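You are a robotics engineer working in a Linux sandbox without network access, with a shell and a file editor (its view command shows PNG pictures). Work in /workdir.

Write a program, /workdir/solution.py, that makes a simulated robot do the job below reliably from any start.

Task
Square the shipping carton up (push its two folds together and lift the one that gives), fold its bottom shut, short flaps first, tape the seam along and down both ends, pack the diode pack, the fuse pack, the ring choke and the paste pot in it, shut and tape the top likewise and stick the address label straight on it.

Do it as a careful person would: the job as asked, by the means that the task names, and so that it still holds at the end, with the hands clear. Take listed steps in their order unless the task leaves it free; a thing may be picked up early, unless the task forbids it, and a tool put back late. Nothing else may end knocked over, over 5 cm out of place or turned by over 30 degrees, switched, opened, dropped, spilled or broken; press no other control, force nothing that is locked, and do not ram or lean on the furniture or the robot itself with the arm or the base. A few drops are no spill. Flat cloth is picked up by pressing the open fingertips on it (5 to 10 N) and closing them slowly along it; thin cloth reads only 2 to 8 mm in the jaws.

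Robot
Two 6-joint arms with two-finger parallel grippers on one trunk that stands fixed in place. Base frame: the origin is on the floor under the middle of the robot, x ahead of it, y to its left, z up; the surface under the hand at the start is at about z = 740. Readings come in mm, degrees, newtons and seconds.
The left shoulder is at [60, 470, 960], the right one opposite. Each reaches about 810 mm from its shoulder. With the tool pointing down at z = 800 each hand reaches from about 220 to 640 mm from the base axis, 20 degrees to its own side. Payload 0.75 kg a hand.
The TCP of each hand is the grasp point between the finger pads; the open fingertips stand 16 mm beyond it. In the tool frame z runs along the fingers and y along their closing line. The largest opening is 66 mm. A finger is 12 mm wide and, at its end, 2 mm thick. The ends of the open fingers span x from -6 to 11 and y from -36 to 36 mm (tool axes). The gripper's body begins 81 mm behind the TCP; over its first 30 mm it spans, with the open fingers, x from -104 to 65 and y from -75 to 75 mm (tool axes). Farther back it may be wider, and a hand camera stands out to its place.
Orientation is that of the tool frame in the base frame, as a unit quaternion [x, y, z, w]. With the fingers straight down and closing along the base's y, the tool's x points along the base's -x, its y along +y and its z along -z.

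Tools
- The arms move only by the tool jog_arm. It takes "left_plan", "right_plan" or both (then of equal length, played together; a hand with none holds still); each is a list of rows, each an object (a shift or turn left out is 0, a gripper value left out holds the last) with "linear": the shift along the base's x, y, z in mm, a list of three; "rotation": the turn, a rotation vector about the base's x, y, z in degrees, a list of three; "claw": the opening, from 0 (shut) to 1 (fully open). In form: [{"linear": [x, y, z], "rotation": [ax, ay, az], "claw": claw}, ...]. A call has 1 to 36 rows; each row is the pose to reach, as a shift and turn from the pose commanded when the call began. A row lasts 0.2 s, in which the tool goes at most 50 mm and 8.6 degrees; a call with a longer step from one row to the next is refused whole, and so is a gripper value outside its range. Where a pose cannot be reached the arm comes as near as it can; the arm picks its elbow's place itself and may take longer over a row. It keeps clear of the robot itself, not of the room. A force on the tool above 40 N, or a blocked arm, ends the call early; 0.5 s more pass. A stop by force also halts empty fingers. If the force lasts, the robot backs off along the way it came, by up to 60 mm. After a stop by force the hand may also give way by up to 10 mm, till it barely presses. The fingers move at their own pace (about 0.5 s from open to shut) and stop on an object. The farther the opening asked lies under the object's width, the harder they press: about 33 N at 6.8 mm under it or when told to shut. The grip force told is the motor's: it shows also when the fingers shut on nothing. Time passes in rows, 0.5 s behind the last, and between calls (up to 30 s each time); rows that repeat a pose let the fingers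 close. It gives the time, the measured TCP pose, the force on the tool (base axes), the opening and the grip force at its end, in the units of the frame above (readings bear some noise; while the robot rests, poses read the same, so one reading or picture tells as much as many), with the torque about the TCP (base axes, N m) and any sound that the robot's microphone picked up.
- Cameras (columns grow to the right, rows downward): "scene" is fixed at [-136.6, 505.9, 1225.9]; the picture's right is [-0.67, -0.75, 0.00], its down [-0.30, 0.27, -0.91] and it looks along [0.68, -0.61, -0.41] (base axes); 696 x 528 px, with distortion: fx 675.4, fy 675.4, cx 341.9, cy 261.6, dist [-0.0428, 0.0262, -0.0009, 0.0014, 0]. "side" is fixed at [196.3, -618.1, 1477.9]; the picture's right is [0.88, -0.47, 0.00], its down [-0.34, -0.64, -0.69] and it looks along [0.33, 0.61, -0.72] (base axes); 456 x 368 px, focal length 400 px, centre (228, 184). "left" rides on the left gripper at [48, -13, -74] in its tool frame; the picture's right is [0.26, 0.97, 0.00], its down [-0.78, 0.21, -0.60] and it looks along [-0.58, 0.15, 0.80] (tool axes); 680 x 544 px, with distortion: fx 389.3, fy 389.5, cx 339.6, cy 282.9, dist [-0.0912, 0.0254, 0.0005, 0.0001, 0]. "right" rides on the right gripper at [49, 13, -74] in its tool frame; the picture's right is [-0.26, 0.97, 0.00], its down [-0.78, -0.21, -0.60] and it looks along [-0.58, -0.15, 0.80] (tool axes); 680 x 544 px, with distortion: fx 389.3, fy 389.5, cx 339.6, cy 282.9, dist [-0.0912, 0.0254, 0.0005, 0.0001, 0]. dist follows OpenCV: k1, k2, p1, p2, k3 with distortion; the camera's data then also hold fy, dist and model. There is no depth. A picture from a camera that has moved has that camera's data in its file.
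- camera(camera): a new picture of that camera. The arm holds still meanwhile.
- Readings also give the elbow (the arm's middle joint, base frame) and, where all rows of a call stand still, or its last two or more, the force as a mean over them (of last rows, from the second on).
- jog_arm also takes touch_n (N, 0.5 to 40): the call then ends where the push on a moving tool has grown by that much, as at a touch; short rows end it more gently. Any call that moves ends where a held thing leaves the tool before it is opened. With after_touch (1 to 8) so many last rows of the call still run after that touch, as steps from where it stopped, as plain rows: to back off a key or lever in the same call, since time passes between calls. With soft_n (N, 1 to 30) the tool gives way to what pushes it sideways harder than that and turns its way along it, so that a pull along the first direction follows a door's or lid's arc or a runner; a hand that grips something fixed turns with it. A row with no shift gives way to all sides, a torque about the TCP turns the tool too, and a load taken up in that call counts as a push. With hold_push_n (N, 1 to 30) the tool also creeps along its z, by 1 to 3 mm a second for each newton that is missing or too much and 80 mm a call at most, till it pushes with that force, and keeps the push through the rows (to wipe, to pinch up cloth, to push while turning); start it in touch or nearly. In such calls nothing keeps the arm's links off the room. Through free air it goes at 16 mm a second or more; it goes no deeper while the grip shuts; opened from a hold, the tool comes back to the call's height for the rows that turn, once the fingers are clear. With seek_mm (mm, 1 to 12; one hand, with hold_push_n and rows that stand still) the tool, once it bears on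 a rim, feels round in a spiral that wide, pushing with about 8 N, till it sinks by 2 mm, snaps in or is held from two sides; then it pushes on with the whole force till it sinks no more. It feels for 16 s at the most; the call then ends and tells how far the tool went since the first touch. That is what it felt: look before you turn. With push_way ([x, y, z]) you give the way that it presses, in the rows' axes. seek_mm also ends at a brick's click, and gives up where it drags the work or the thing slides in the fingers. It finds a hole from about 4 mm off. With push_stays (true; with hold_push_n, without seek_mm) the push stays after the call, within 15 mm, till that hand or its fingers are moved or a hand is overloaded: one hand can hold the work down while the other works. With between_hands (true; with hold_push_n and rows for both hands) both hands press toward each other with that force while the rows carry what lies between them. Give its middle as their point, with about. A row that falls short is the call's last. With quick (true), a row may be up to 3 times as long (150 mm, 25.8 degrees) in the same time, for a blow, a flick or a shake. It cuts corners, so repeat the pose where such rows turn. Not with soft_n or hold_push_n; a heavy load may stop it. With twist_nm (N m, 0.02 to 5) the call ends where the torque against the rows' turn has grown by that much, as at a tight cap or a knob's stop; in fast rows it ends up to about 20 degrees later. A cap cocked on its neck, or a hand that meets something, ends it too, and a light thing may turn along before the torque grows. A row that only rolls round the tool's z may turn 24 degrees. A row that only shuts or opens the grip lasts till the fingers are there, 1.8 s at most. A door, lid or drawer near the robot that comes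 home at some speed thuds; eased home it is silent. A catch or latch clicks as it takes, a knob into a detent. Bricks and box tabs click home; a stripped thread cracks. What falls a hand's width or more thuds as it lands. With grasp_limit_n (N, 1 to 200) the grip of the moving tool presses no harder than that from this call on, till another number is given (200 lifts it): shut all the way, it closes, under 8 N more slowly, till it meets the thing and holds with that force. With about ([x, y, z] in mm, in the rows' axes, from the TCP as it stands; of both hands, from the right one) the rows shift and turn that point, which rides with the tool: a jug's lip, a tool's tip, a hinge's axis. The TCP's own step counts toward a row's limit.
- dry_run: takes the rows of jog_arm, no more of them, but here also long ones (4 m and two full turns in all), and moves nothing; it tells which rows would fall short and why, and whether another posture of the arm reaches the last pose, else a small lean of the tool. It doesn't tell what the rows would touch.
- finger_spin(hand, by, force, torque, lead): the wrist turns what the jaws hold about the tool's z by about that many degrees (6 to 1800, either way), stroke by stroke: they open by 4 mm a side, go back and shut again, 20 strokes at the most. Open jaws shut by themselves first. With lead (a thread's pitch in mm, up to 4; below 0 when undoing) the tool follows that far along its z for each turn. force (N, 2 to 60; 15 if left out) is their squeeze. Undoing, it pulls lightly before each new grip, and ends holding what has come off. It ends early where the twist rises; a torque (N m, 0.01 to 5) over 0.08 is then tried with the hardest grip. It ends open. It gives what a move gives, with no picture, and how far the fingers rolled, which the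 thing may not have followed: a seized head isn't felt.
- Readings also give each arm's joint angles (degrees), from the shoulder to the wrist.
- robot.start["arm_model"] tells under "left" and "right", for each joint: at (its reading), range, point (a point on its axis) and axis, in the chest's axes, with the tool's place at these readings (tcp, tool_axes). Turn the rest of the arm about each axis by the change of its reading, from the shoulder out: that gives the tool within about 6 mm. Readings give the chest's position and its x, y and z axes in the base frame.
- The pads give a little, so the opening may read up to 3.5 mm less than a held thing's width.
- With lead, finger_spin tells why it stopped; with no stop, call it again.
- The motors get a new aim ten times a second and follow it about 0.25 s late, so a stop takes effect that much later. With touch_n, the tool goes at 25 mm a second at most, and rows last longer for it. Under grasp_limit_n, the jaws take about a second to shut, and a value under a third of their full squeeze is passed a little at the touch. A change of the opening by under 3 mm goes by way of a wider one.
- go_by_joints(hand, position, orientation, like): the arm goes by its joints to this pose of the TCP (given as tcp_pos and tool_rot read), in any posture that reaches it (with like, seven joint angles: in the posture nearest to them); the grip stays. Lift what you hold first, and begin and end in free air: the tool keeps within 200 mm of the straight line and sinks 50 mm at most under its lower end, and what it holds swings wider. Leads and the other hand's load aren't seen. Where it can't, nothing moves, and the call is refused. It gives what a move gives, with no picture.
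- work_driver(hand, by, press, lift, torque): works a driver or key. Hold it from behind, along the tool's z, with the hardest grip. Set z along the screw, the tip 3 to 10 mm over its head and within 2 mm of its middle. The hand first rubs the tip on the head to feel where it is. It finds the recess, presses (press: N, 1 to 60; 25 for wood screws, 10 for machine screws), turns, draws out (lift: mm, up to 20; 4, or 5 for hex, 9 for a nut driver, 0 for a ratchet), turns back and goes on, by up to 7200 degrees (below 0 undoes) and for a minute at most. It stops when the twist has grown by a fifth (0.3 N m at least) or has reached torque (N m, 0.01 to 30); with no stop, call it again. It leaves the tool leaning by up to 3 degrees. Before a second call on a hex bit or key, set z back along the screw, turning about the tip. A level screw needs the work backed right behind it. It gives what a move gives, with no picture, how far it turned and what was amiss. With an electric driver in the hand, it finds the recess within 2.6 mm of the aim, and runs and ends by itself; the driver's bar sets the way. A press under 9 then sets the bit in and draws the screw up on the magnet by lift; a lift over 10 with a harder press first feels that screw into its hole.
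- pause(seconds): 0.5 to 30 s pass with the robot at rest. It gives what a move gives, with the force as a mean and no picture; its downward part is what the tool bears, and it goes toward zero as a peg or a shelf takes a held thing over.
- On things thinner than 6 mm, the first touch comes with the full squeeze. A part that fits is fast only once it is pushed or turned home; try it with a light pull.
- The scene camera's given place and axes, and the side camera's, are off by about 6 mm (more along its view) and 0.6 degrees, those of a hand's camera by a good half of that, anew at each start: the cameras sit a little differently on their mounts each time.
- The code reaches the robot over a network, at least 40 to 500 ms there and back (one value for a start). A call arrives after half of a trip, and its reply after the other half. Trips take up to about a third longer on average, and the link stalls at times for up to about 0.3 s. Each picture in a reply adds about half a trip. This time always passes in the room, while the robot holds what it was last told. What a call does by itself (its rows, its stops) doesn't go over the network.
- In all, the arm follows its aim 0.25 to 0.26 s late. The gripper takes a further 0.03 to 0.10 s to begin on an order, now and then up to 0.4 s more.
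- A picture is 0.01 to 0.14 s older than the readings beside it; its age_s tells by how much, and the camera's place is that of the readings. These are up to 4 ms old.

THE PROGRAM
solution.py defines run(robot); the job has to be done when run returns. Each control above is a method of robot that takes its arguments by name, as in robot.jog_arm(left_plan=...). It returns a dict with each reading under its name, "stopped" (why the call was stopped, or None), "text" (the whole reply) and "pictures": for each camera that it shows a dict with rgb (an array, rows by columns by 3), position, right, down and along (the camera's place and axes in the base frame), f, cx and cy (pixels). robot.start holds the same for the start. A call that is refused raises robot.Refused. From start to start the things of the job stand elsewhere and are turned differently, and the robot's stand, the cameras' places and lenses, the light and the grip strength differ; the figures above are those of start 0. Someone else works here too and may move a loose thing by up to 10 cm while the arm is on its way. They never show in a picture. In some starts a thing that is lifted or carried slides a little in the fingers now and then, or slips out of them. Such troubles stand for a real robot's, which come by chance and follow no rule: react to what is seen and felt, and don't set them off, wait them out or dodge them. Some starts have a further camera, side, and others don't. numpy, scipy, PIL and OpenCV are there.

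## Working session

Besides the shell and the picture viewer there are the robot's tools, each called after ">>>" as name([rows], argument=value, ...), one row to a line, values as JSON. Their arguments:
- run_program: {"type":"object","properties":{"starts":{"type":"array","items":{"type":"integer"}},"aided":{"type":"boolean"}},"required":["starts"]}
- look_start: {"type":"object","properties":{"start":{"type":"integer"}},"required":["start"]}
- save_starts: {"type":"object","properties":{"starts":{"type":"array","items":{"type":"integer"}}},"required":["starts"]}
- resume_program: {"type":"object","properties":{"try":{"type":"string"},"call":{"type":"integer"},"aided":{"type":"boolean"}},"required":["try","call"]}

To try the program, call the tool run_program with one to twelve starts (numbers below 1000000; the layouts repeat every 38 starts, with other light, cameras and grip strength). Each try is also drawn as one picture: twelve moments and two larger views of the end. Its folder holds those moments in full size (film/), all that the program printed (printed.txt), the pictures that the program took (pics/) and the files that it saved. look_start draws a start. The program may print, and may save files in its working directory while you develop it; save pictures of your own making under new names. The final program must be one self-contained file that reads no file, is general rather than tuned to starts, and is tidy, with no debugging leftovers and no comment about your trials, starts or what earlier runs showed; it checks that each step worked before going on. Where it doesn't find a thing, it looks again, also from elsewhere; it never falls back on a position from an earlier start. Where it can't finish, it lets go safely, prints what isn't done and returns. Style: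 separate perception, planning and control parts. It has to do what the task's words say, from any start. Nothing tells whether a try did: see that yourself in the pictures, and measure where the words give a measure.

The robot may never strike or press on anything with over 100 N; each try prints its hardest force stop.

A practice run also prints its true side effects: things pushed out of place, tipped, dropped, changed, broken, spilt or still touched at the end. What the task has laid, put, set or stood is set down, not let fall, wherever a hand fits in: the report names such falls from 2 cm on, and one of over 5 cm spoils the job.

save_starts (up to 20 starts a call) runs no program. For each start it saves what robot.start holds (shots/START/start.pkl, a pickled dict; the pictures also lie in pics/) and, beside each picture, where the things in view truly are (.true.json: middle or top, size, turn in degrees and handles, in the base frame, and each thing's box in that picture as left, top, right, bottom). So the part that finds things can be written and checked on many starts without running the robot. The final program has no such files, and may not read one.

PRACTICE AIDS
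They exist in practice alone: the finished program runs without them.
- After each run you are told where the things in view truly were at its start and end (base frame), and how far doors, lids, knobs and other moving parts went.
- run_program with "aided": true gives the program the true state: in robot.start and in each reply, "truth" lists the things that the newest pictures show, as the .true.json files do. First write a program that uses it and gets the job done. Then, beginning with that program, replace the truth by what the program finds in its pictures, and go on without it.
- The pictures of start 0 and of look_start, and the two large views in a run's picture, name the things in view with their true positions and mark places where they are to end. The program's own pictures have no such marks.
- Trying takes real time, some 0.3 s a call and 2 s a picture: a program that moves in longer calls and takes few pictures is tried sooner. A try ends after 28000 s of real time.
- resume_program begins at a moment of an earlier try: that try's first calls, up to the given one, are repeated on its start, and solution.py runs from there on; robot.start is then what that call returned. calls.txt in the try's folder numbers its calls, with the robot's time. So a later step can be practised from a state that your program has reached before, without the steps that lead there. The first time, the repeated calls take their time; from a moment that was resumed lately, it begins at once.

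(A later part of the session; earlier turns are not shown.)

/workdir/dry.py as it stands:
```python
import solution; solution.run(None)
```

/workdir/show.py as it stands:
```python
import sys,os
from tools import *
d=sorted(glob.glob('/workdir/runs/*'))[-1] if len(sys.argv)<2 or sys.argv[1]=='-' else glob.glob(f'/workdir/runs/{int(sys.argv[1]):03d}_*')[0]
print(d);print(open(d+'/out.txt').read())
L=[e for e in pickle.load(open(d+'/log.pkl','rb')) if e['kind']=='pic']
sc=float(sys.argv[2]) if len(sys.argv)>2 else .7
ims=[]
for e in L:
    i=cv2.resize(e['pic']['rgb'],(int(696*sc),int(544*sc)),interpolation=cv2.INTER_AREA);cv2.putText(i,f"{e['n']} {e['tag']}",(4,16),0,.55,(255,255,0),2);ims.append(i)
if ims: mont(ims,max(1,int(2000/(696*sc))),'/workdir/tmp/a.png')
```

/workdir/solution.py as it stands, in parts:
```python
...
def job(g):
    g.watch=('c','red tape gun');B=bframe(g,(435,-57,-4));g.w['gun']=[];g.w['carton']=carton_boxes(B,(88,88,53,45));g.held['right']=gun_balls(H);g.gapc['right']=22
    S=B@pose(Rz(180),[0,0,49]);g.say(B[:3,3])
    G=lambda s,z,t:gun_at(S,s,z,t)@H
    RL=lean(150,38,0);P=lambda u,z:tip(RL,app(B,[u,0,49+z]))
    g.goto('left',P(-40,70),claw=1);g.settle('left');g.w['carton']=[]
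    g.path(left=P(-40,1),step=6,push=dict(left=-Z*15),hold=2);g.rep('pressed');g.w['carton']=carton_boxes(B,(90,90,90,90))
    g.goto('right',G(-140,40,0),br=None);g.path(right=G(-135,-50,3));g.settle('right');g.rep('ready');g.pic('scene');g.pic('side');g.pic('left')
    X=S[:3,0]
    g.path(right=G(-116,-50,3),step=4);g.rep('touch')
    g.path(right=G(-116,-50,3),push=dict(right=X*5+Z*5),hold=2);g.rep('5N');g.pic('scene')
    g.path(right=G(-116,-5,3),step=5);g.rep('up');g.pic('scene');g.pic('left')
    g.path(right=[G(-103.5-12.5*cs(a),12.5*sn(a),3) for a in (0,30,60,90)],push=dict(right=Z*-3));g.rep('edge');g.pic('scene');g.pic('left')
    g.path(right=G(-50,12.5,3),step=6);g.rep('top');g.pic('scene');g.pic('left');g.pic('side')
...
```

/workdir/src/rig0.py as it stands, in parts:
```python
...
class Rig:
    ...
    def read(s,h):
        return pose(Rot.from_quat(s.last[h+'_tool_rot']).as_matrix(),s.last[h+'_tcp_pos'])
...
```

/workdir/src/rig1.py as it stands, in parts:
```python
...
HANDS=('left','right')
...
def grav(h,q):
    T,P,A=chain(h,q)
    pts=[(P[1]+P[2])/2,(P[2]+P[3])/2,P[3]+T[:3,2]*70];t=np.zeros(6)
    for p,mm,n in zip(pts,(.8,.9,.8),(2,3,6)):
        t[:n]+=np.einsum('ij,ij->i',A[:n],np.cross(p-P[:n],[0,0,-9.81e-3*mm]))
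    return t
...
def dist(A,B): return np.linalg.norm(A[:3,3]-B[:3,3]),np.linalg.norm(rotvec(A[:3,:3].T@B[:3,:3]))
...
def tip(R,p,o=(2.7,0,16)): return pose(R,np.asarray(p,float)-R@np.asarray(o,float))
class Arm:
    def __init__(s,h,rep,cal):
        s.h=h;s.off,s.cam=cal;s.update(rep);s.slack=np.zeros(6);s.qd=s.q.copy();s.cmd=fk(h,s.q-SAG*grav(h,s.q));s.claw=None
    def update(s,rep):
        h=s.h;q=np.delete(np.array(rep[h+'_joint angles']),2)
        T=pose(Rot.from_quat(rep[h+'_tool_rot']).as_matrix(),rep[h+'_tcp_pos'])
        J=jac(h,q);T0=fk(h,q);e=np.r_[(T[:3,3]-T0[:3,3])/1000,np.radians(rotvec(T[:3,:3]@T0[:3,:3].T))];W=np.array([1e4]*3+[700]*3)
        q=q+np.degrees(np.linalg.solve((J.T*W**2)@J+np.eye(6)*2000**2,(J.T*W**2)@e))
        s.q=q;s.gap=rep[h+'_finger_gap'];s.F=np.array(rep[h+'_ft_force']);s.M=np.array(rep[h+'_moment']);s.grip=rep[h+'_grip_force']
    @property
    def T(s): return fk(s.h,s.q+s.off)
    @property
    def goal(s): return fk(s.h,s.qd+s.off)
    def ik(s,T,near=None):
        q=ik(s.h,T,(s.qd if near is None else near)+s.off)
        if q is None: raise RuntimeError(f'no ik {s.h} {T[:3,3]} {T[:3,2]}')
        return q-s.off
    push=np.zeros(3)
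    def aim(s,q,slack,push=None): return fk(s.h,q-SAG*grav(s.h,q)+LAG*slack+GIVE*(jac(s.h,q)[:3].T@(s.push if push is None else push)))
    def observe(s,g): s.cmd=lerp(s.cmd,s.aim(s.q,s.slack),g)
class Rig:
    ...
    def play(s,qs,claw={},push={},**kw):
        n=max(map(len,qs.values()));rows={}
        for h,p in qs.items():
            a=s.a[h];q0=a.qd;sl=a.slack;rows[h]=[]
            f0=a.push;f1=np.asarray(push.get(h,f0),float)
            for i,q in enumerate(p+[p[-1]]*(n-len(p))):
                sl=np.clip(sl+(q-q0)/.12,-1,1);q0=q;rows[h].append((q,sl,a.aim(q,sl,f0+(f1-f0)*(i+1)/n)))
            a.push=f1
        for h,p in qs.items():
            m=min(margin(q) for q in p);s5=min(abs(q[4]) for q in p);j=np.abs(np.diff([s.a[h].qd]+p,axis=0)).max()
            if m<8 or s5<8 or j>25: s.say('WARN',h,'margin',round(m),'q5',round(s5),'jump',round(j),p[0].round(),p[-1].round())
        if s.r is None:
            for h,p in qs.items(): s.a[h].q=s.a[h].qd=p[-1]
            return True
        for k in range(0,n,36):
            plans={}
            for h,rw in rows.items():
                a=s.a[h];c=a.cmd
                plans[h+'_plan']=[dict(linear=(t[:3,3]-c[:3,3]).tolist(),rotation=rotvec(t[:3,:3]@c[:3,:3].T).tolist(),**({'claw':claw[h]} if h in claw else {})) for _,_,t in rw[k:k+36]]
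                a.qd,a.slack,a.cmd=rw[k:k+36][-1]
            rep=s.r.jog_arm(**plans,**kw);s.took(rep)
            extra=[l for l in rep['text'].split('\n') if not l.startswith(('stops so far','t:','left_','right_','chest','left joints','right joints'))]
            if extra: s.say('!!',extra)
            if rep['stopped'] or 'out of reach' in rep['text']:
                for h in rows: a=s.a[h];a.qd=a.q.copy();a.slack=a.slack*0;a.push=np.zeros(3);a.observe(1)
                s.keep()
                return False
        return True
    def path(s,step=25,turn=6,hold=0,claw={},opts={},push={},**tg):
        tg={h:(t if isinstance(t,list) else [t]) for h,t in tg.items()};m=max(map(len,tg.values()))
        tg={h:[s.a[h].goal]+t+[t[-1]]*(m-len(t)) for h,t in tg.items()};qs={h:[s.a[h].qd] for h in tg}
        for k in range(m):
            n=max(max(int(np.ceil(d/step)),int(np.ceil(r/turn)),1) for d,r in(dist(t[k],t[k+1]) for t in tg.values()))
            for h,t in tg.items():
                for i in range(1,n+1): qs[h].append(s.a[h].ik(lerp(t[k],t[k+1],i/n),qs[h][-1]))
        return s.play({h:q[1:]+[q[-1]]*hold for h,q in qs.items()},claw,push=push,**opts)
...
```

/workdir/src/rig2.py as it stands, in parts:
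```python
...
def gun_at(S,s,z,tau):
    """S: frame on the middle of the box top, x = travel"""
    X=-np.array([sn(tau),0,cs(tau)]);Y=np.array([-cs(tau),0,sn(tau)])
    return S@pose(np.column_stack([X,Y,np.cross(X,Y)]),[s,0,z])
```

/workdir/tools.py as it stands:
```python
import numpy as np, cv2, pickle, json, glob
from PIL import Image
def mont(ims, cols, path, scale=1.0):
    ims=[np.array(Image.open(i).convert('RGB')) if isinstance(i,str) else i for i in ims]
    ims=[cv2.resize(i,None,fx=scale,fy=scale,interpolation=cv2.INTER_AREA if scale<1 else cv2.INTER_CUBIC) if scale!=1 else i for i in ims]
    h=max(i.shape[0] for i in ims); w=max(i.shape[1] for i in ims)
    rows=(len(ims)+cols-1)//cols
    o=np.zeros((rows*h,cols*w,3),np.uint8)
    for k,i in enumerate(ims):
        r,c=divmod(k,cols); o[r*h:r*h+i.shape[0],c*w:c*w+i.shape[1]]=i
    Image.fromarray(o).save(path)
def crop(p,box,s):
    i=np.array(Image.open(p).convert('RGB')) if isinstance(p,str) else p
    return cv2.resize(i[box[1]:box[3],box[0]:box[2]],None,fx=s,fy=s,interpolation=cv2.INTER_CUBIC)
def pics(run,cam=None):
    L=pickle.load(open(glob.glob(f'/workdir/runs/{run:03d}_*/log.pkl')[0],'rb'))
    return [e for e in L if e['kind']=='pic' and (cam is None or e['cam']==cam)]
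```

View /workdir/tmp/b.png

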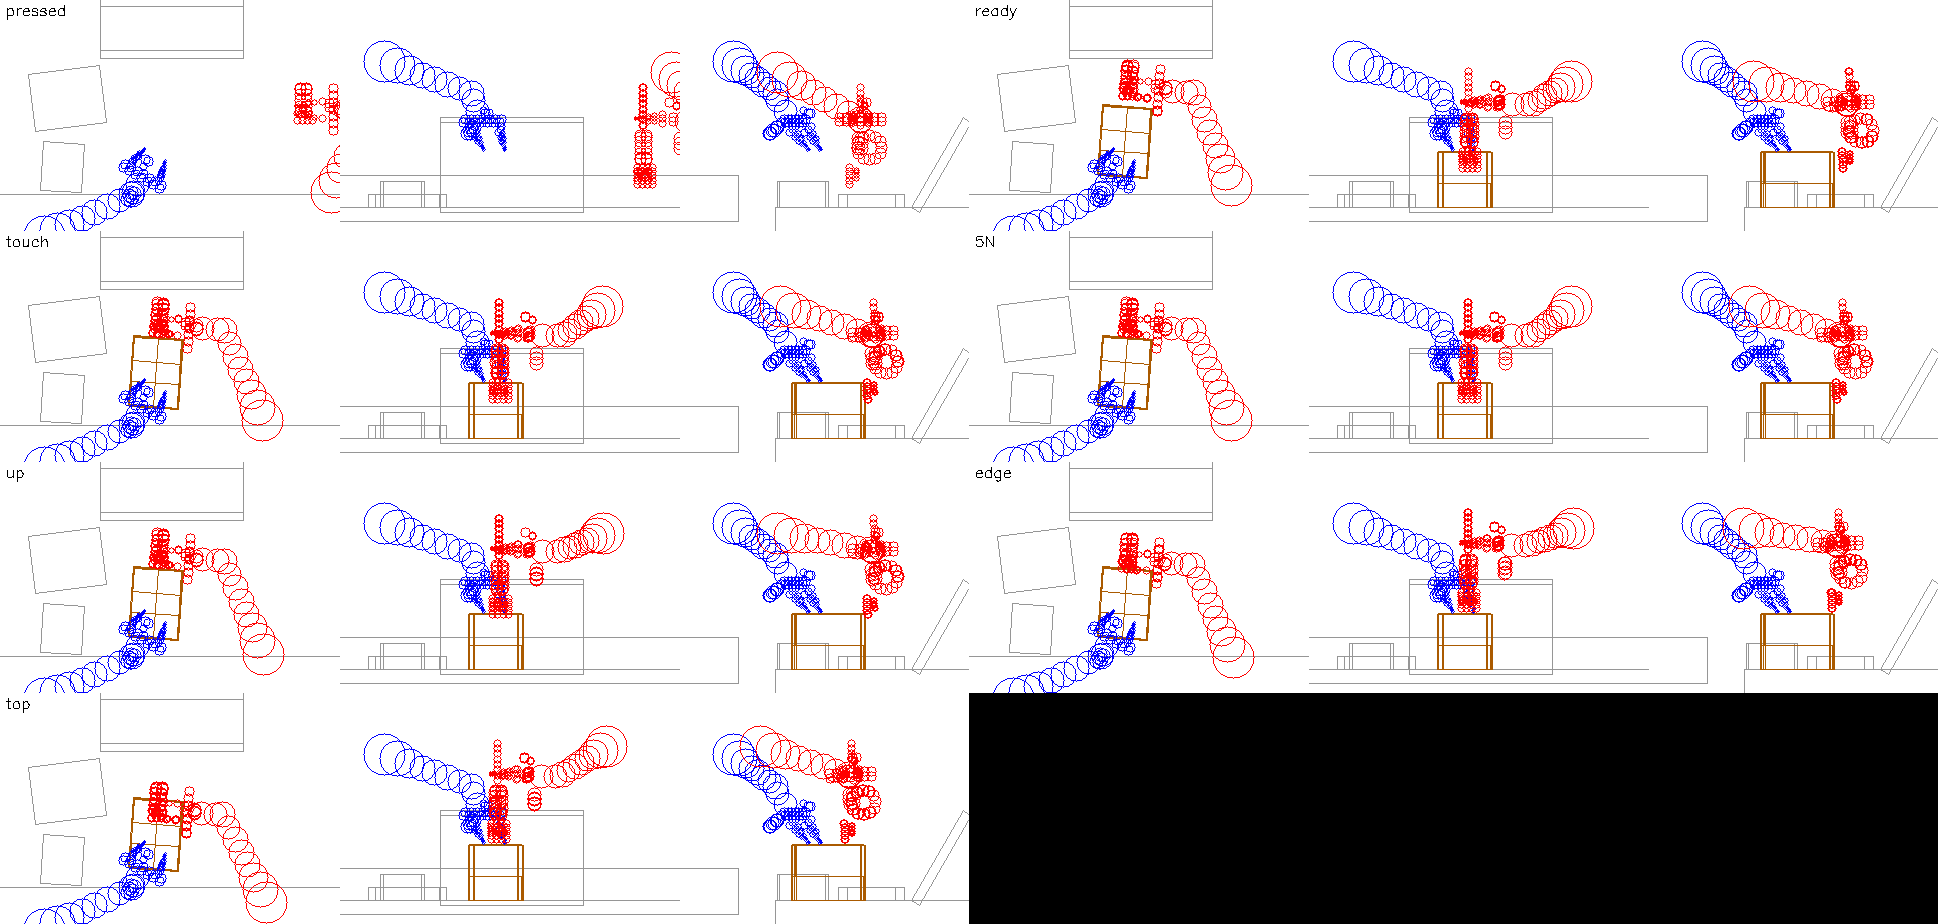

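```bash
cd /workdir; python3 - <<'E'
s=open('src/rig1.py').read()
s=s.replace("GIVE*(jac(s.h,q)[:3].T@(s.push if push is None else push)))","GIVE*(jac(s.h,q).T@six(s.push if push is None else push)))")
s=s.replace("f0=a.push;f1=np.asarray(push.get(h,f0),float)","f0=six(a.push);f1=six(push.get(h,f0))")
s=s.replace("class Arm:","def six(f): return np.r_[f,0,0,0][:6].astype(float)\nclass Arm:")
open('src/rig1.py','w').write(s)
s=open('solution.py').read()
s=s.replace("    X=S[:3,0]\n","    X=S[:3,0];Wr=lambda F,t=3:np.r_[F+Z*5,np.cross((gun_at(S,0,0,t)[:3,3]-G(0,0,t)[:3,3])/1000,F)]\n").replace("right=X*5+Z*5","right=Wr(X*4)").replace("right=Z*-3","right=Wr(-Z*8)")
open('solution.py','w').write(s)
E
python3 dry.py | tail -3
```

```text
173 up [ 65.  35.  73. 150. -45.  53.] [23. 43. 57. 92. 65. 76.]
173 edge [ 65.  35.  73. 150. -45.  53.] [24. 39. 60. 92. 65. 77.]
173 top [ 65.  35.  73. 150. -45.  53.] [27. 29. 77. 96. 63. 68.]
```

>>> resume_program(try="032_start0", call=173, aided=true)

```text
start 0: the program ran to its end; ended at 473 s after 22 calls; force stops 3, the hardest at 40 N; side effects: parcel back bottom is still touched; parcel front bottom is still touched; parcel gun is still touched; picture: runs/033_start0/film.png
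truly, at the start (base frame, mm): shipping carton middle [476.0, -103.0, 742.0], turned -80.0 degrees; diode pack middle [593.0, 246.0, 759.0], turned -83.0 degrees; shipping carton inside top [437.0, -110.0, 813.0], turned -80.0 degrees; fuse pack middle [604.0, 150.0, 760.0], turned -83.0 degrees; ring choke middle [517.0, 240.0, 756.0], turned -83.0 degrees; paste pot middle [528.0, 146.0, 760.0], turned -83.0 degrees; address label middle [344.0, 214.0, 815.0], turned -93.0 degrees; label feeder middle [370.0, 213.0, 777.0], turned -93.0 degrees; shipping carton left bottom flap middle [395.0, -87.0, 748.0], turned to 0.0 degrees (shut 90.0, open 0.0); shipping carton front bottom flap middle [396.0, -117.0, 742.0], turned to 0.0 degrees (shut 90.0, open 0.0); shipping carton left wall middle [471.0, -74.0, 748.0], turned to 2.0 degrees (shut 90.0, open 0.0); shipping carton back bottom flap middle [419.0, -255.0, 751.0], turned to 0.0 degrees (shut 90.0, open 0.0); goods tray middle [560.0, 200.0, 746.0], turned -83.0 degrees; shipping carton left top flap middle [548.0, -61.0, 748.0], turned to 0.0 degrees (shut 90.0, open 0.0); shipping carton right bottom flap middle [428.0, -284.0, 744.0], turned to -0.0 degrees (shut 90.0, open 0.0); shipping carton back wall middle [499.0, -241.0, 751.0], turned to 178.0 degrees (shut 90.0, open 0.0)
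truly, at the end (base frame, mm): shipping carton middle [403.0, -129.0, 856.0], turned -6.0 degrees; diode pack middle [593.0, 246.0, 759.0], turned -83.0 degrees; shipping carton inside top [411.0, -57.0, 896.0], turned -6.0 degrees; fuse pack middle [604.0, 150.0, 760.0], turned -83.0 degrees; ring choke middle [517.0, 240.0, 756.0], turned -83.0 degrees; paste pot middle [528.0, 146.0, 760.0], turned -83.0 degrees; address label middle [344.0, 214.0, 815.0], turned -93.0 degrees; shipping carton left bottom flap middle [349.0, -52.0, 899.0], turned to 89.2 degrees (shut 90.0, open 0.0); shipping carton front bottom flap middle [407.0, -95.0, 913.0], turned to 71.8 degrees (shut 90.0, open 0.0); shipping carton back bottom flap middle [422.0, -22.0, 907.0], turned to 81.7 degrees (shut 90.0, open 0.0); red tape gun middle [549.0, -83.0, 1055.0], turned -3.0 degrees; shipping carton left wall middle [313.0, -46.0, 856.0], turned to 87.4 degrees (shut 90.0, open 0.0); shipping carton right bottom flap middle [480.0, -64.0, 899.0], turned to 89.5 degrees (shut 90.0, open 0.0); shipping carton back wall middle [426.0, 13.0, 856.0], turned to 92.6 degrees (shut 90.0, open 0.0); shipping carton left top flap middle [313.0, -46.0, 779.0], turned to 0.0 degrees (shut 90.0, open 0.0); shipping carton front top flap middle [403.0, -128.0, 775.0], turned to 0.9 degrees (shut 90.0, open 0.0)
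truly, parts that move: shipping carton left bottom flap turns from 90 (shut) to 0 (open) degrees: 0 at the start, 0 to 95.6 on the way, 89.2 at the end; shipping carton front bottom flap turns from 90 (shut) to 0 (open) degrees: 0 at the start, -0.4 to 88.6 on the way, 71.8 at the end; shipping carton left wall turns from 90 (shut) to 0 (open) degrees: 2 at the start, 2 to 87.4 on the way, 87.4 at the end; shipping carton back bottom flap turns from 90 (shut) to 0 (open) degrees: 0 at the start, -0.1 to 90.5 on the way, 81.7 at the end; shipping carton left top flap turns from 90 (shut) to 0 (open) degrees: 0 at the start, 0 to 0 on the way, 0 at the end; shipping carton right bottom flap turns from 90 (shut) to 0 (open) degrees: -0 at the start, -0 to 95.6 on the way, 89.5 at the end; shipping carton back wall turns from 90 (shut) to 0 (open) degrees: 178 at the start, 92.6 to 178 on the way, 92.6 at the end; shipping carton front top flap turns from 90 (shut) to 0 (open) degrees: 0.3 at the start, -2.1 to 3.6 on the way, 0.9 at the end
```

```bash
cd /workdir; python3 show.py - .7
```

```text
/workdir/runs/033_start0
173 [433.  -53.5 858. ]
175 joints left [ 0.   0.   0.  -0.6 -0.   0.7] 1.6 t: 447.1
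176 settle 0 [array([1.3, 0.3])]
177 pressed | l e[-3 -3  1] F[ 1 -5 13] gap65 | r e[ 1 -4 -1] F[-4  2 -2] gap22 bbf=89.3 fbf=87.1 ftf=-1.5 lbf=89.6 lw=87.2 rbf=89.7 c[426.0, -125.0, 856.0]y-4.0t90 red tape gun[539.0, -501.0, 945.0]y135.0t91
179 !! ['stopped in row 4 (right hand): the force on the tool passed its limit at 40 N (the readings are from after the stop); the commanded pose is now the measured one']
179 settle 0 [array([0., 0.])]
179 ready | l e[-3 -4  3] F[ 0 -1  4] gap66 | r e[0 0 0] F[-11  -5  -5] gap22 bbf=87.7 fbf=84.4 ftf=-0.6 lbf=89.7 lw=87.2 rbf=89.7 c[426.0, -126.0, 856.0]y-4.0t90 red tape gun[617.0, -75.0, 1006.0]y-137.0t88
183 !! ['stopped in row 5 (right hand): the force on the tool passed its limit at 40 N (the readings are from after the stop); the commanded pose is now the measured one']
183 touch | l e[-3 -5  4] F[ 0 -1  1] gap66 | r e[0 0 0] F[-10  -5  -3] gap22 bbf=86.1 fbf=81.7 lbf=89.5 lw=87.2 rbf=89.6 c[425.0, -127.0, 856.0]y-4.0t90 red tape gun[607.0, -73.0, 969.0]y-135.0t87
184 !! ['stopped in row 3 (right hand): the force on the tool passed its limit at 40 N (the readings are from after the stop); the commanded pose is now the measured one']
184 5N | l e[-3 -6  6] F[-1  2  1] gap66 | r e[0 0 0] F[-11  -5  -3] gap22 bbf=84.3 fbf=78.6 ftf=0.7 lbf=89.4 lw=87.2 rbf=89.5 c[425.0, -128.0, 856.0]y-4.0t90 red tape gun[599.0, -78.0, 938.0]y-105.0t88
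186 up | l e[-3 -7  8] F[-1  0  2] gap66 | r e[  6   1 -13] F[  8   3 -11] gap22 bbf=82.4 fbf=76.0 ftf=1.2 lbf=89.3 lw=87.2 rbf=89.5 c[425.0, -129.0, 856.0]y-4.0t90 red tape gun[595.0, -73.0, 1028.0]y-6.0t90
189 edge | l e[-3 -7  8] F[0 0 2] gap66 | r e[ 10  -4 -18] F[22  8 -7] gap22 bbf=81.9 fbf=75.2 ftf=1.3 lbf=89.3 lw=87.2 rbf=89.5 c[425.0, -129.0, 856.0]y-4.0t90 red tape gun[589.0, -77.0, 1041.0]y-11.0t90
192 !! ['heard: rip']
192 top | l e[ -8 -10   9] F[-2  0  3] gap66 | r e[ 18 -15  -6] F[20  5 -3] gap22 bbf=81.9 fbf=72.1 ftf=0.9 lbf=89.2 lw=87.4 rbf=89.5 c[403.0, -129.0, 856.0]y-6.0t90 red tape gun[549.0, -83.0, 1055.0]y-4.0t91
```

View /workdir/tmp/a.png

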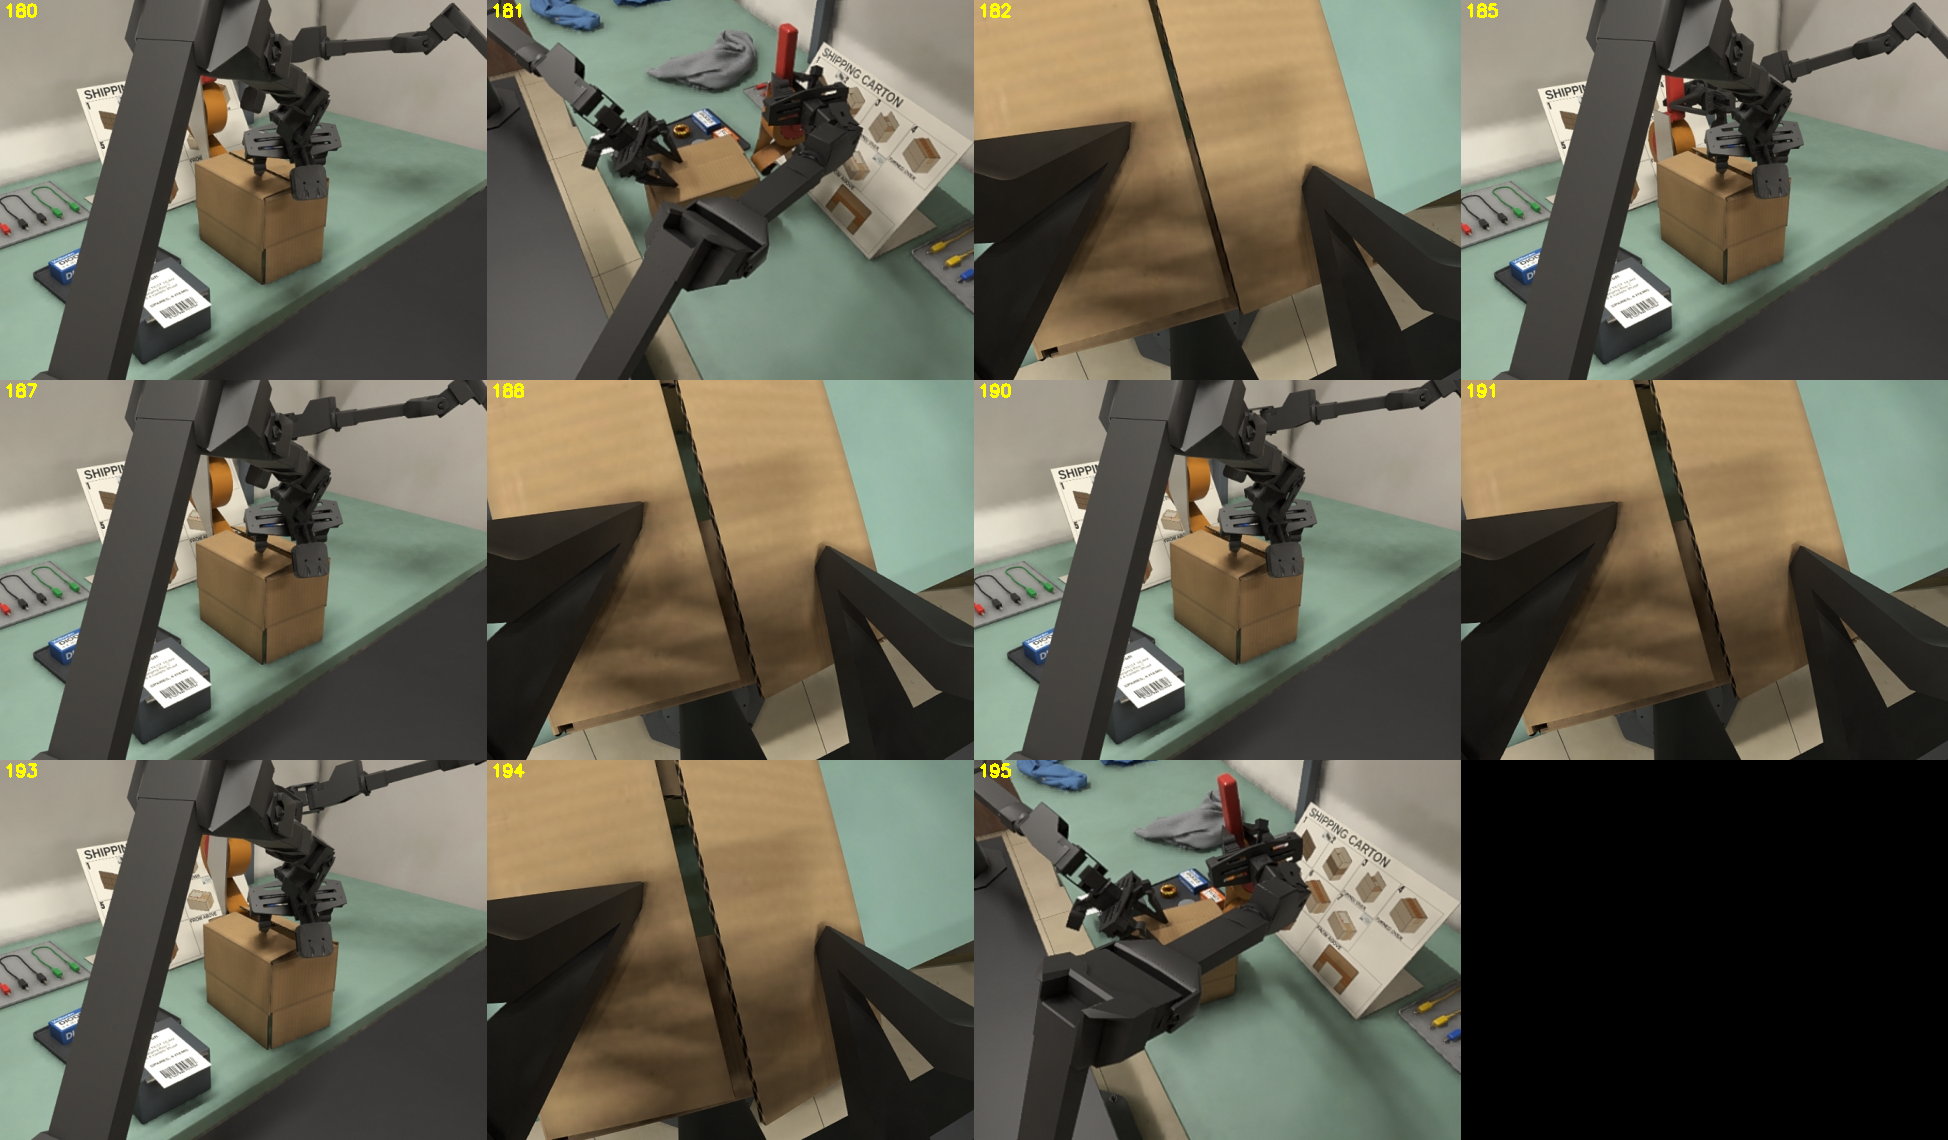

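View /workdir/runs/033_start0/film.png

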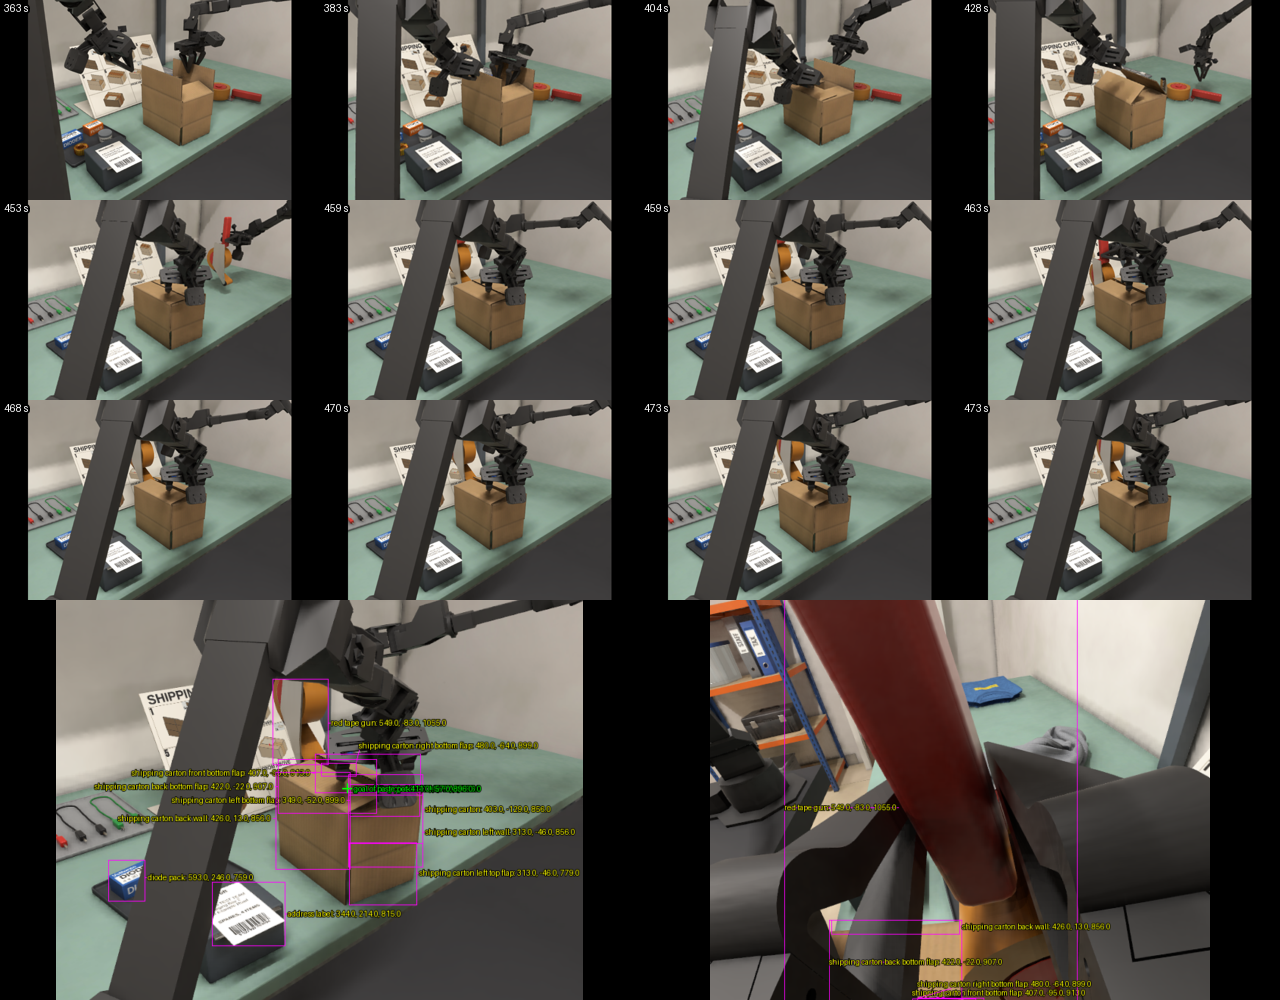

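```bash
cd /workdir; cat > tmp/f.py <<'E'
import sys;sys.path.insert(0,'/workdir/src')
from rig2 import *
import glob
np.set_printoptions(precision=2)
for r in(33,):
    S=pickle.load(open(glob.glob(f'runs/{r:03d}_*/states.pkl')[0],'rb'))
    for n,s in S.items():
        a=s['right'];t=jac('right',a.q).T@np.r_[a.F,a.M]
        print(n,a.q.round(),a.slack.round(1),'tau',t,'F',a.F.round(),'g',grav('right',a.q)[1:3])
D=[]
for r in(4,15,25,27,28,30,32):
    try:S=pickle.load(open(glob.glob(f'runs/{r:03d}_*/states.pkl')[0],'rb'))
    except: continue
    for n,s in S.items():
      for h in HANDS:
        a=s[h]
        if dist(a.T,a.goal)[0]<2.5 and np.abs(a.push).max()==0: D.append(np.r_[jac(h,a.q).T@np.r_[a.F,a.M],a.slack,grav(h,a.q)])
D=np.unique(np.array(D).round(2),axis=0);print(len(D))
for j in range(6):
    m=np.abs(D[:,6+j])>.99;A=np.c_[D[m,6+j],D[m,6+j]*np.abs(D[m,12+j]),np.ones(m.sum()),D[m,12+j]];x=np.linalg.lstsq(A,D[m,j],rcond=None)[0];print(j,m.sum(),x,np.std(A@x-D[m,j]))
E
python3 tmp/f.py
```

```text
174 [-25.  43.  74.  75. 113.  60.] [-1.  1.  1.  1.  1.  1.] tau [ 0.78  0.73  1.14 -0.96  0.37  0.11] F [-5.  2. -2.] g [8.15 3.02]
175 [-25.  43.  74.  75. 113.  60.] [-1.  1.  1.  1.  1.  1.] tau [ 0.95  0.47  0.92 -0.78  0.27  0.13] F [-4.  2. -2.] g [8.16 3.02]
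176 [-25.  43.  74.  75. 113.  61.] [-1.  1.  1.  1.  1.  1.] tau [ 0.72  0.24  0.8  -0.66  0.4   0.11] F [-4.  2. -1.] g [8.16 3.02]
177 [-25.  43.  74.  75. 113.  61.] [-1.  1.  1.  1.  1.  1.] tau [ 0.67  0.96  1.03 -0.83  0.17  0.12] F [-4.  2. -2.] g [8.16 3.02]
178 [ 22.  55.  25.  82.  67. 101.] [ 1.  1. -1.  1. -1.  1.] tau [ 2.39  0.38  0.84 -0.3   2.39  0.01] F [-11.  -4.  -3.] g [9.6  3.84]
179 [22. 52. 44. 87. 66. 85.] [ 0.  0.  0.  0.  0. -0.] tau [ 2.01  2.55  2.69 -1.05  2.06  0.12] F [-11.  -5.  -5.] g [9.5  3.88]
180 [22. 52. 44. 87. 66. 85.] [ 0.  0.  0.  0.  0. -0.] tau [ 2.01  2.55  2.69 -1.05  2.06  0.12] F [-11.  -5.  -5.] g [9.5  3.88]
181 [22. 52. 44. 87. 66. 85.] [ 0.  0.  0.  0.  0. -0.] tau [ 2.01  2.55  2.69 -1.05  2.06  0.12] F [-11.  -5.  -5.] g [9.5  3.88]
182 [22. 52. 44. 87. 66. 85.] [ 0.  0.  0.  0.  0. -0.] tau [ 2.01  2.55  2.69 -1.05  2.06  0.12] F [-11.  -5.  -5.] g [9.5  3.88]
183 [23. 51. 52. 90. 65. 79.] [ 0. -0.  0.  0.  0. -0.] tau [ 1.91  1.45  2.24 -0.79  1.92  0.16] F [-10.  -5.  -3.] g [9.39 3.81]
184 [23. 51. 59. 93. 65. 69.] [ 0. -0.  0.  0.  0. -0.] tau [ 2.12  1.56  2.43 -1.15  2.05 -0.05] F [-11.  -5.  -3.] g [9.25 3.68]
185 [23. 51. 59. 93. 65. 69.] [ 0. -0.  0.  0.  0. -0.] tau [ 2.12  1.56  2.43 -1.15  2.05 -0.05] F [-11.  -5.  -3.] g [9.25 3.68]
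186 [23. 44. 56. 91. 65. 77.] [ 1. -1. -1. -1. -1.  1.] tau [-1.78  7.67  3.49 -1.6  -1.89  0.01] F [  8.   3. -11.] g [9.05 3.86]
187 [23. 44. 56. 91. 65. 77.] [ 1. -1. -1. -1. -1.  1.] tau [-1.78  7.67  3.49 -1.6  -1.89  0.01] F [  8.   3. -11.] g [9.05 3.86]
188 [23. 44. 56. 91. 65. 77.] [ 1. -1. -1. -1. -1.  1.] tau [-1.78  7.67  3.49 -1.6  -1.89  0.01] F [  8.   3. -11.] g [9.05 3.86]
189 [23. 41. 59. 91. 64. 75.] [ 1. -1.  1.  1. -1. -1.] tau [-4.62  6.72  0.7  -0.63 -4.21 -0.38] F [22.  8. -7.] g [8.83 3.86]
190 [23. 41. 59. 91. 64. 75.] [ 1. -1.  1.  1. -1. -1.] tau [-4.62  6.72  0.7  -0.63 -4.21 -0.38] F [22.  8. -7.] g [8.83 3.86]
191 [23. 41. 59. 91. 64. 75.] [ 1. -1.  1.  1. -1. -1.] tau [-4.62  6.72  0.7  -0.63 -4.21 -0.38] F [22.  8. -7.] g [8.83 3.86]
192 [25. 30. 77. 96. 62. 64.] [ 1. -1.  1.  1. -1. -1.] tau [-5.7   4.   -1.41  0.07 -3.79 -0.83] F [20.  5. -3.] g [7.92 3.79]
193 [25. 30. 77. 96. 62. 64.] [ 1. -1.  1.  1. -1. -1.] tau [-5.7   4.   -1.41  0.07 -3.79 -0.83] F [20.  5. -3.] g [7.92 3.79]
194 [25. 30. 77. 96. 62. 64.] [ 1. -1.  1.  1. -1. -1.] tau [-5.7   4.   -1.41  0.07 -3.79 -0.83] F [20.  5. -3.] g [7.92 3.79]
195 [25. 30. 77. 96. 62. 64.] [ 1. -1.  1.  1. -1. -1.] tau [-5.7   4.   -1.41  0.07 -3.79 -0.83] F [20.  5. -3.] g [7.92 3.79]
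107
0 87 [ 0.28  0.   -0.16  0.  ] 0.5472515996249548
1 86 [ 0.06 -0.17  4.22 -0.53] 0.9895951352021919
2 92 [-1.93  0.11  0.55 -0.08] 0.9383963491674585
3 79 [ 0.02  0.42 -0.07 -0.44] 0.1991834966582696
4 93 [ 0.1  -2.98 -0.17  1.02] 1.1621209051946297
5 77 [0.01 0.   0.01 0.  ] 0.03966122279339278
```

```bash
cd /workdir; cat runs/028*/solution.py; cat runs/028*/out.txt; cat runs/027*/solution.py; cat runs/025*/solution.py; cat runs/022*/solution.py runs/023*/solution.py
```

```text
import sys; sys.path.insert(0,'/workdir/src')
from rig2 import *
def job(g):
    B=bframe(g,(422,-93,-90));g.w['carton']=carton_boxes(B,(73,73,0,0));g.gapc=dict(left=0,right=30)
    g.goto('left',tip(lean(90,35,0),[380,130,1020]))
    Bs=[pose(Rz(a),B[:3,3]+(np.array([432,-86,858])-B[:3,3])*(a+90)/90) for a in range(-90,1,10)];Bs[0]=B
    pin=lambda b,le,ro,d=0:b@pose(frame([-sn(le),0,-cs(le)],[0,ro,0]),[0,-71.7,100+d])
    p,br=best(g,'right',lambda le,ro:[pin(B,le,ro,50)]+[pin(b,le,ro) for b in Bs],prod((-20,0,20),(1,-1)),[carton_boxes(b,(73,73,0,0)) for b in [B]+Bs])
    g.goto('right',pin(B,*p,50),claw=.45,br=br);g.path(right=pin(B,*p),step=12);g.settle('right');g.path(right=pin(B,*p),claw=dict(right=0),hold=3);g.rep('pinch','right')
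    g.w['carton']=[];g.path(right=[pin(b,*p,1) for b in Bs],turn=4);g.rep('turned','right');g.path(right=g.R.goal,claw=dict(right=.4),hold=3);g.path(right=pin(Bs[-1],*p,60));g.rep('free','right')
    B=bframe(g,(432,-86,0));g.gapc=dict(left=0,right=0);g.w['carton']=carton_boxes(B,(73,73,0,0))
    def at(h,th,R,d=0,r=50):
        n=-B[:3,1]*SIGN[h];m=n*cs(th)+Z*sn(th)
        return tip(R,B[:3,3]+n*70+Z*45.5+(Z*cs(th)-n*sn(th))*r+m*(3.5+d),support(R,m))
    ths=[0,30,60,90,100];cw=[carton_boxes(B,(73,73,t,t)) for t in ths];R={}
    for h in HANDS:
        s=SIGN[h];p,br=best(g,h,lambda az,le,ro:[at(h,t,lean(-90*s+az,le,ro)) for t in ths],prod((-30,0,30),(35,45),range(-180,180,30)),cw)
        R[h]=lean(-90*s+p[0],*p[1:]);g.goto(h,at(h,0,R[h],20),claw=0,br=br)
    g.settle(*HANDS);g.rep('by');g.w['carton']=[];t0=0
    g.path(**{h:at(h,0,R[h]) for h in HANDS},step=6)
    N=lambda h,t:-(-B[:3,1]*SIGN[h]*cs(t)+Z*sn(t))
    for t1,f in((15,3),(30,4),(60,5),(90,6),(105,8)):
        g.path(**{h:[at(h,t,R[h]) for t in np.arange(t0+7.5,t1+1,7.5)] for h in HANDS},push={h:N(h,t1)*f for h in HANDS});g.rep(str(t1));t0=t1
    g.pic('scene');wait(g,15);g.rep('held')
    g.path(**{h:[at(h,t,R[h]) for t in np.arange(90,40,-7.5)] for h in HANDS},push={h:Z*0 for h in HANDS});g.rep('off')
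    g.path(**{h:sh(g.a[h].goal,-R[h][:,2]*70) for h in HANDS},step=8);g.rep('off');g.pic('side');g.pic('scene')
run=session(job,(27,123))
124 right [((34, 1, 'lim'), (0, -1)), ((33, 1, 'lim'), (0, 1)), ((18, 1, 'lim'), (20, 1))]
126 joints right [-0.   0.1  0.   0.7 -0.2 -0.7] 1.5 t: 342.0
132 settle 3 [array([0.4, 0.2])]
133 pinch | r e[-1  0  0] F[-6 -8  0] gap2 lbf=72.8 lw=87.3 rbf=73.0 c[345.0, -95.0, 857.0]y-90.0t90
134 turned | r e[-1 -1 -1] F[-10  -8   0] gap2 lbf=72.8 lw=87.1 rbf=73.0 c[427.0, -166.0, 856.0]y-2.0t90
136 free | r e[ 0 -1 -3] F[-2 -1 -4] gap26 lbf=72.8 lw=87.1 rbf=73.0 c[427.0, -166.0, 856.0]y-2.0t90
136 left [((29, 1, 'lim'), (30, 35, -90)), ((29, 1, 'sing'), (30, 35, 30)), ((29, 1, 'lim'), (30, 35, 60))]
138 right [((42, 1, 'sing'), (0, 35, -180)), ((42, 1, 'sing'), (0, 35, -60)), ((41, 1, 'sing'), (0, 35, -90))]
140 settle 1 [array([0.9, 0.4]), array([1.3, 0.3])]
140 by | l e[-1  0  1] F[-4  6  0] gap0 | r e[ 0  0 -1] F[0 1 1] gap0 btf=0.9 lbf=72.8 lw=87.1 rbf=73.0 c[427.0, -166.0, 856.0]y-2.0t90
142 15 | l e[ 6  6 -2] F[-8 15  0] gap0 | r e[ 4 -5  0] F[-6 -8  1] gap0 bbf=8.4 btf=0.8 fbf=9.9 lbf=73.1 lw=89.9 rbf=73.0 c[432.0, -169.0, 856.0]y-2.0t90
143 30 | l e[21 20 -1] F[-10  25   2] gap0 | r e[ 13 -16   4] F[-10 -17   8] gap0 bbf=10.1 btf=0.9 fbf=10.2 lbf=73.1 lw=89.9 rbf=73.1 c[442.0, -167.0, 856.0]y-3.0t90
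144 60 | l e[54 47  0] F[-10  32   6] gap0 | r e[ 28 -32  19] F[-16 -27  23] gap0 bbf=10.3 btf=1.9 fbf=10.6 ftf=-1.7 lbf=73.3 lw=89.9 rbf=73.3 c[457.0, -162.0, 856.0]y-5.0t90
145 !! ['stopped in row 2 (right hand): the force on the tool passed its limit at 40 N (the readings are from after the stop); the commanded pose is now the measured one']
145 90 | l e[0 0 0] F[ 2 -1 -2] gap0 | r e[0 0 0] F[ 0 -3 -1] gap0 bbf=5.2 btf=1.3 fbf=5.7 ftf=-1.2 lbf=72.9 lw=89.5 rbf=73.1 c[458.0, -160.0, 856.0]y-6.0t90
146 !! ['stopped in row 5 (right hand): the force on the tool passed its limit at 42 N (the readings are from after the stop); the commanded pose is now the measured one']
146 105 | l e[0 0 0] F[-4  5 -1] gap0 | r e[0 0 0] F[ 0 -2 -3] gap0 bbf=4.9 btf=3.0 fbf=3.4 ftf=-0.8 lbf=72.8 lw=89.8 rbf=73.1 c[459.0, -158.0, 856.0]y-7.0t90
148 held | l e[1 0 2] F[ 0  3 -2] gap0 | r e[0 0 2] F[ 0  0 -1] gap0 bbf=4.5 btf=1.5 fbf=3.2 ftf=-0.8 lbf=72.8 lw=88.4 rbf=73.0 c[459.0, -157.0, 856.0]y-6.0t89
149 !! ['stopped in row 6 (left hand): the arm was blocked; the commanded pose is now the measured one']
149 off | l e[0 0 0] F[2 0 2] gap0 | r e[0 0 0] F[-1 -2  0] gap0 bbf=4.5 btf=1.4 fbf=1.9 lbf=72.8 lw=89.2 rbf=73.0 c[450.0, -151.0, 856.0]y-13.0t88
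150 off | l e[-4 -4 -9] F[ 11 -11  -2] gap0 | r e[ 0  1 -3] F[ 1  2 -6] gap0 bbf=1.5 btf=1.4 fbf=1.5 lbf=72.8 lw=87.9 rbf=73.0 c[450.0, -156.0, 856.0]y-10.0t90
import sys; sys.path.insert(0,'/workdir/src')
from rig2 import *
def job(g):
    B=bframe(g,(424,-93,-90));g.w['carton']=carton_boxes(B);g.gapc=dict(left=0,right=0)
    def at(h,th,R,d=0,r=50):
        s=SIGN[h];n=B[:3,0]*s;m=n*cs(th)+Z*sn(th)
        return tip(R,B[:3,3]+n*100+Z*42+(Z*cs(th)-n*sn(th))*r+m*(3.5+d),support(R,m))
    ths=[0,30,60,90,115,135];cw=[carton_boxes(B,(t,t,0,0)) for t in ths];R={}
    for h in HANDS:
        s=SIGN[h];p,br=best(g,h,lambda az,le,ro:[at(h,t,lean(-90*s+az,le,ro)) for t in ths],prod((-30,0,30),(22,28),range(-180,180,30)),cw)
        R[h]=lean(-90*s+p[0],*p[1:]);g.goto(h,at(h,0,R[h],20),claw=0,br=br)
    g.settle(*HANDS);g.rep('by');g.w['carton']=[];t0=0
    g.path(**{h:at(h,0,R[h]) for h in HANDS},step=6)
    N=lambda h,t:-(B[:3,0]*SIGN[h]*cs(t)+Z*sn(t))
    for t1,f in((30,2),(60,3),(90,4),(120,4),(135,4),(150,4)):
        g.path(**{h:[at(h,t,R[h]) for t in np.arange(t0+7.5,t1+1,7.5)] for h in HANDS},push={h:N(h,t1)*f for h in HANDS});g.rep(str(t1));t0=t1
    g.pic('scene')
    for t in(0,10,30):
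        if t:
            g.path(**{h:[at(h,t,R[h]) for t in np.arange(82.5,151,7.5)] for h in HANDS},push={h:N(h,t1)*f for h in HANDS});g.rep('in');wait(g,t);g.rep('held')
        g.path(**{h:[at(h,t,R[h]) for t in np.arange(142.5,60,-7.5)] for h in HANDS},push={h:Z*0 for h in HANDS});g.rep('off')
    g.path(**{h:sh(g.a[h].goal,-R[h][:,2]*70) for h in HANDS},step=8);g.rep('off');wait(g,10);g.rep('later');g.pic('side')
run=session(job,(25,95))
import sys; sys.path.insert(0,'/workdir/src')
from rig2 import *
def job(g):
    C=cframe(g);u,w,z=C[:3,:3].T
    B=C@pose(np.eye(3),[0,0,73.5])     # box centre
    cb=lambda B:carton_boxes(B@pose(Rx(90),[0,0,0]))
    g.w['carton']=cb(B)
    def hand(h,B,d,az,lean):
        s=SIGN[h];a=np.array([0,-sn(az),cs(az)]);n=np.array([s,0,0.])
        T=B@tip(framex(-a*cs(lean)-n*sn(lean),-n),[s*(103.5+d),0,5],(8,0,16))
        if h=='left': T=tip(Rz(-90)@framex(-a*cs(lean)-n*sn(lean),-n),app(T,(8,0,16)),(8,0,16))
        return T
    g.path(left=[sh(g.L.goal,-w*40+z*15),sh(g.L.goal,-w*45+z*70)],right=sh(g.R.goal,z*70))
    Bs=[]
    for a in np.arange(0,91,7.5):
        h=73.5*cs(a)+115*sn(a)+8;s=a/90
        Bs.append(pose(Rz(-83-7*s)@Rx(-a),[B[0,3]*(1-s)+420*s,B[1,3]*(1-s)-90*s,742+h]))
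    g.gapc=dict(left=0,right=56);par={}
    for h in HANDS:
        c=sorted([(rate(g,h,[hand(h,b,d,az,le) for b,d in [(B,25)]+[(b,0) for b in Bs]],cw=[cb(b) for b in [B]+Bs]),az,le) for az in(-30,-15,0,15,30,45,60) for le in(35,40,45,55,65,75)],key=lambda x:-x[0][0])
        g.say(h,c[:5]);par[h]=c[0]
    hands=lambda B,d:{h:hand(h,B,d,*par[h][1:]) for h in HANDS}
    for h,T in hands(B,25).items(): g.goto(h,T,claw=.85*(h=='right'),br=par[h][0][1])
    g.settle('left','right');g.rep('over');g.pic('scene')
    g.path(**hands(B,-2),step=8);g.rep('touch');g.path(**hands(B,-14),step=8);g.rep('squeeze')
    P=[hands(b,-14) for b in Bs];g.w['carton']=[]
    g.path(**{h:[p[h] for p in P[:7]] for h in HANDS},step=12);g.rep('45');g.pic('scene')
    g.path(**{h:[p[h] for p in P[7:]] for h in HANDS},step=12);g.rep('90')
    B=pose(Rz(-90)@Rx(-90),[420,-90,742+113]);g.w['carton']=cb(B);g.path(**hands(B,-14),step=4);g.rep('down')
    g.path(**hands(B,30),step=8);g.rep('free');g.pic('scene');g.pic('side')
run=session(job,(23,82))
import sys; sys.path.insert(0,'/workdir/src')
from rig1 import *
def job(g):
    C=cframe(g);u,w,z=C[:3,:3].T
    P=lambda a,b,c:app(C,[a,b,c])
    RL=Rz(-25)@framex(w*sn(54)-z*cs(54),-z);RR=g.R.goal[:3,:3]
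    oL=(8,0,16);oR=(8,0,16)
    def arc(th,r=135,o=3.5): return tip(RR,P(100+r*cs(th)+o*sn(th),-15,3.5+r*sn(th)-o*cs(th)),oR)
    g.jmove(left=tip(RL,P(25,-150,100),oL),right=sh(arc(21,165),[0,0,60]))
    g.path(left=[tip(RL,P(25,-135,12),oL),tip(RL,P(40,-106,9),oL)],right=[arc(10,165),arc(10,150)]);g.settle('left');g.rep('in')
    g.path(left=tip(RL,P(38,-108,-6),oL),step=6);g.rep('pin')
    g.path(right=[arc(a,133,max(3.5,20-(a-20)/3)) for a in range(25,91,5)],step=12);g.rep('90','right')
    for top in(100,112,122,130):
        g.path(right=[arc(a) for a in np.linspace(90,top,6)],step=10,hold=1);g.rep(f'top{top}','right')
        if top==130: g.pic('scene')
        g.path(right=[arc(a,135,3.5) for a in np.linspace(top,top-45,6)],step=12,hold=1);g.rep('free','right')
    g.pic('scene');g.pic('left')
run=session(job,(14,58))
import sys; sys.path.insert(0,'/workdir/src')
from rig1 import *
def job(g):
    C=cframe(g);u,w,z=C[:3,:3].T
    P=lambda a,b,c:app(C,[a,b,c])
    RR=g.R.goal[:3,:3];oR=(8,0,16)
    def arc(th,r=133,o=3.5): return tip(RR,P(100+r*cs(th)+o*sn(th),-15,3.5+r*sn(th)-o*cs(th)),oR)
    g.path(right=[arc(a) for a in np.linspace(85,50,6)],step=12,hold=1);g.rep('free','right')
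    for top in(136,143,150):
        g.path(right=[arc(a) for a in np.linspace(70,top,12)],step=10,hold=1);g.rep(f'top{top}','right')
        if top==150: g.pic('scene')
        g.path(right=[arc(a) for a in np.linspace(top,60,12)],step=12,hold=1);g.rep('free','right')
        g.path(right=g.R.goal,hold=25);g.rep('later','right')
    g.pic('scene');g.pic('left')
run=session(job,(22,71))
```

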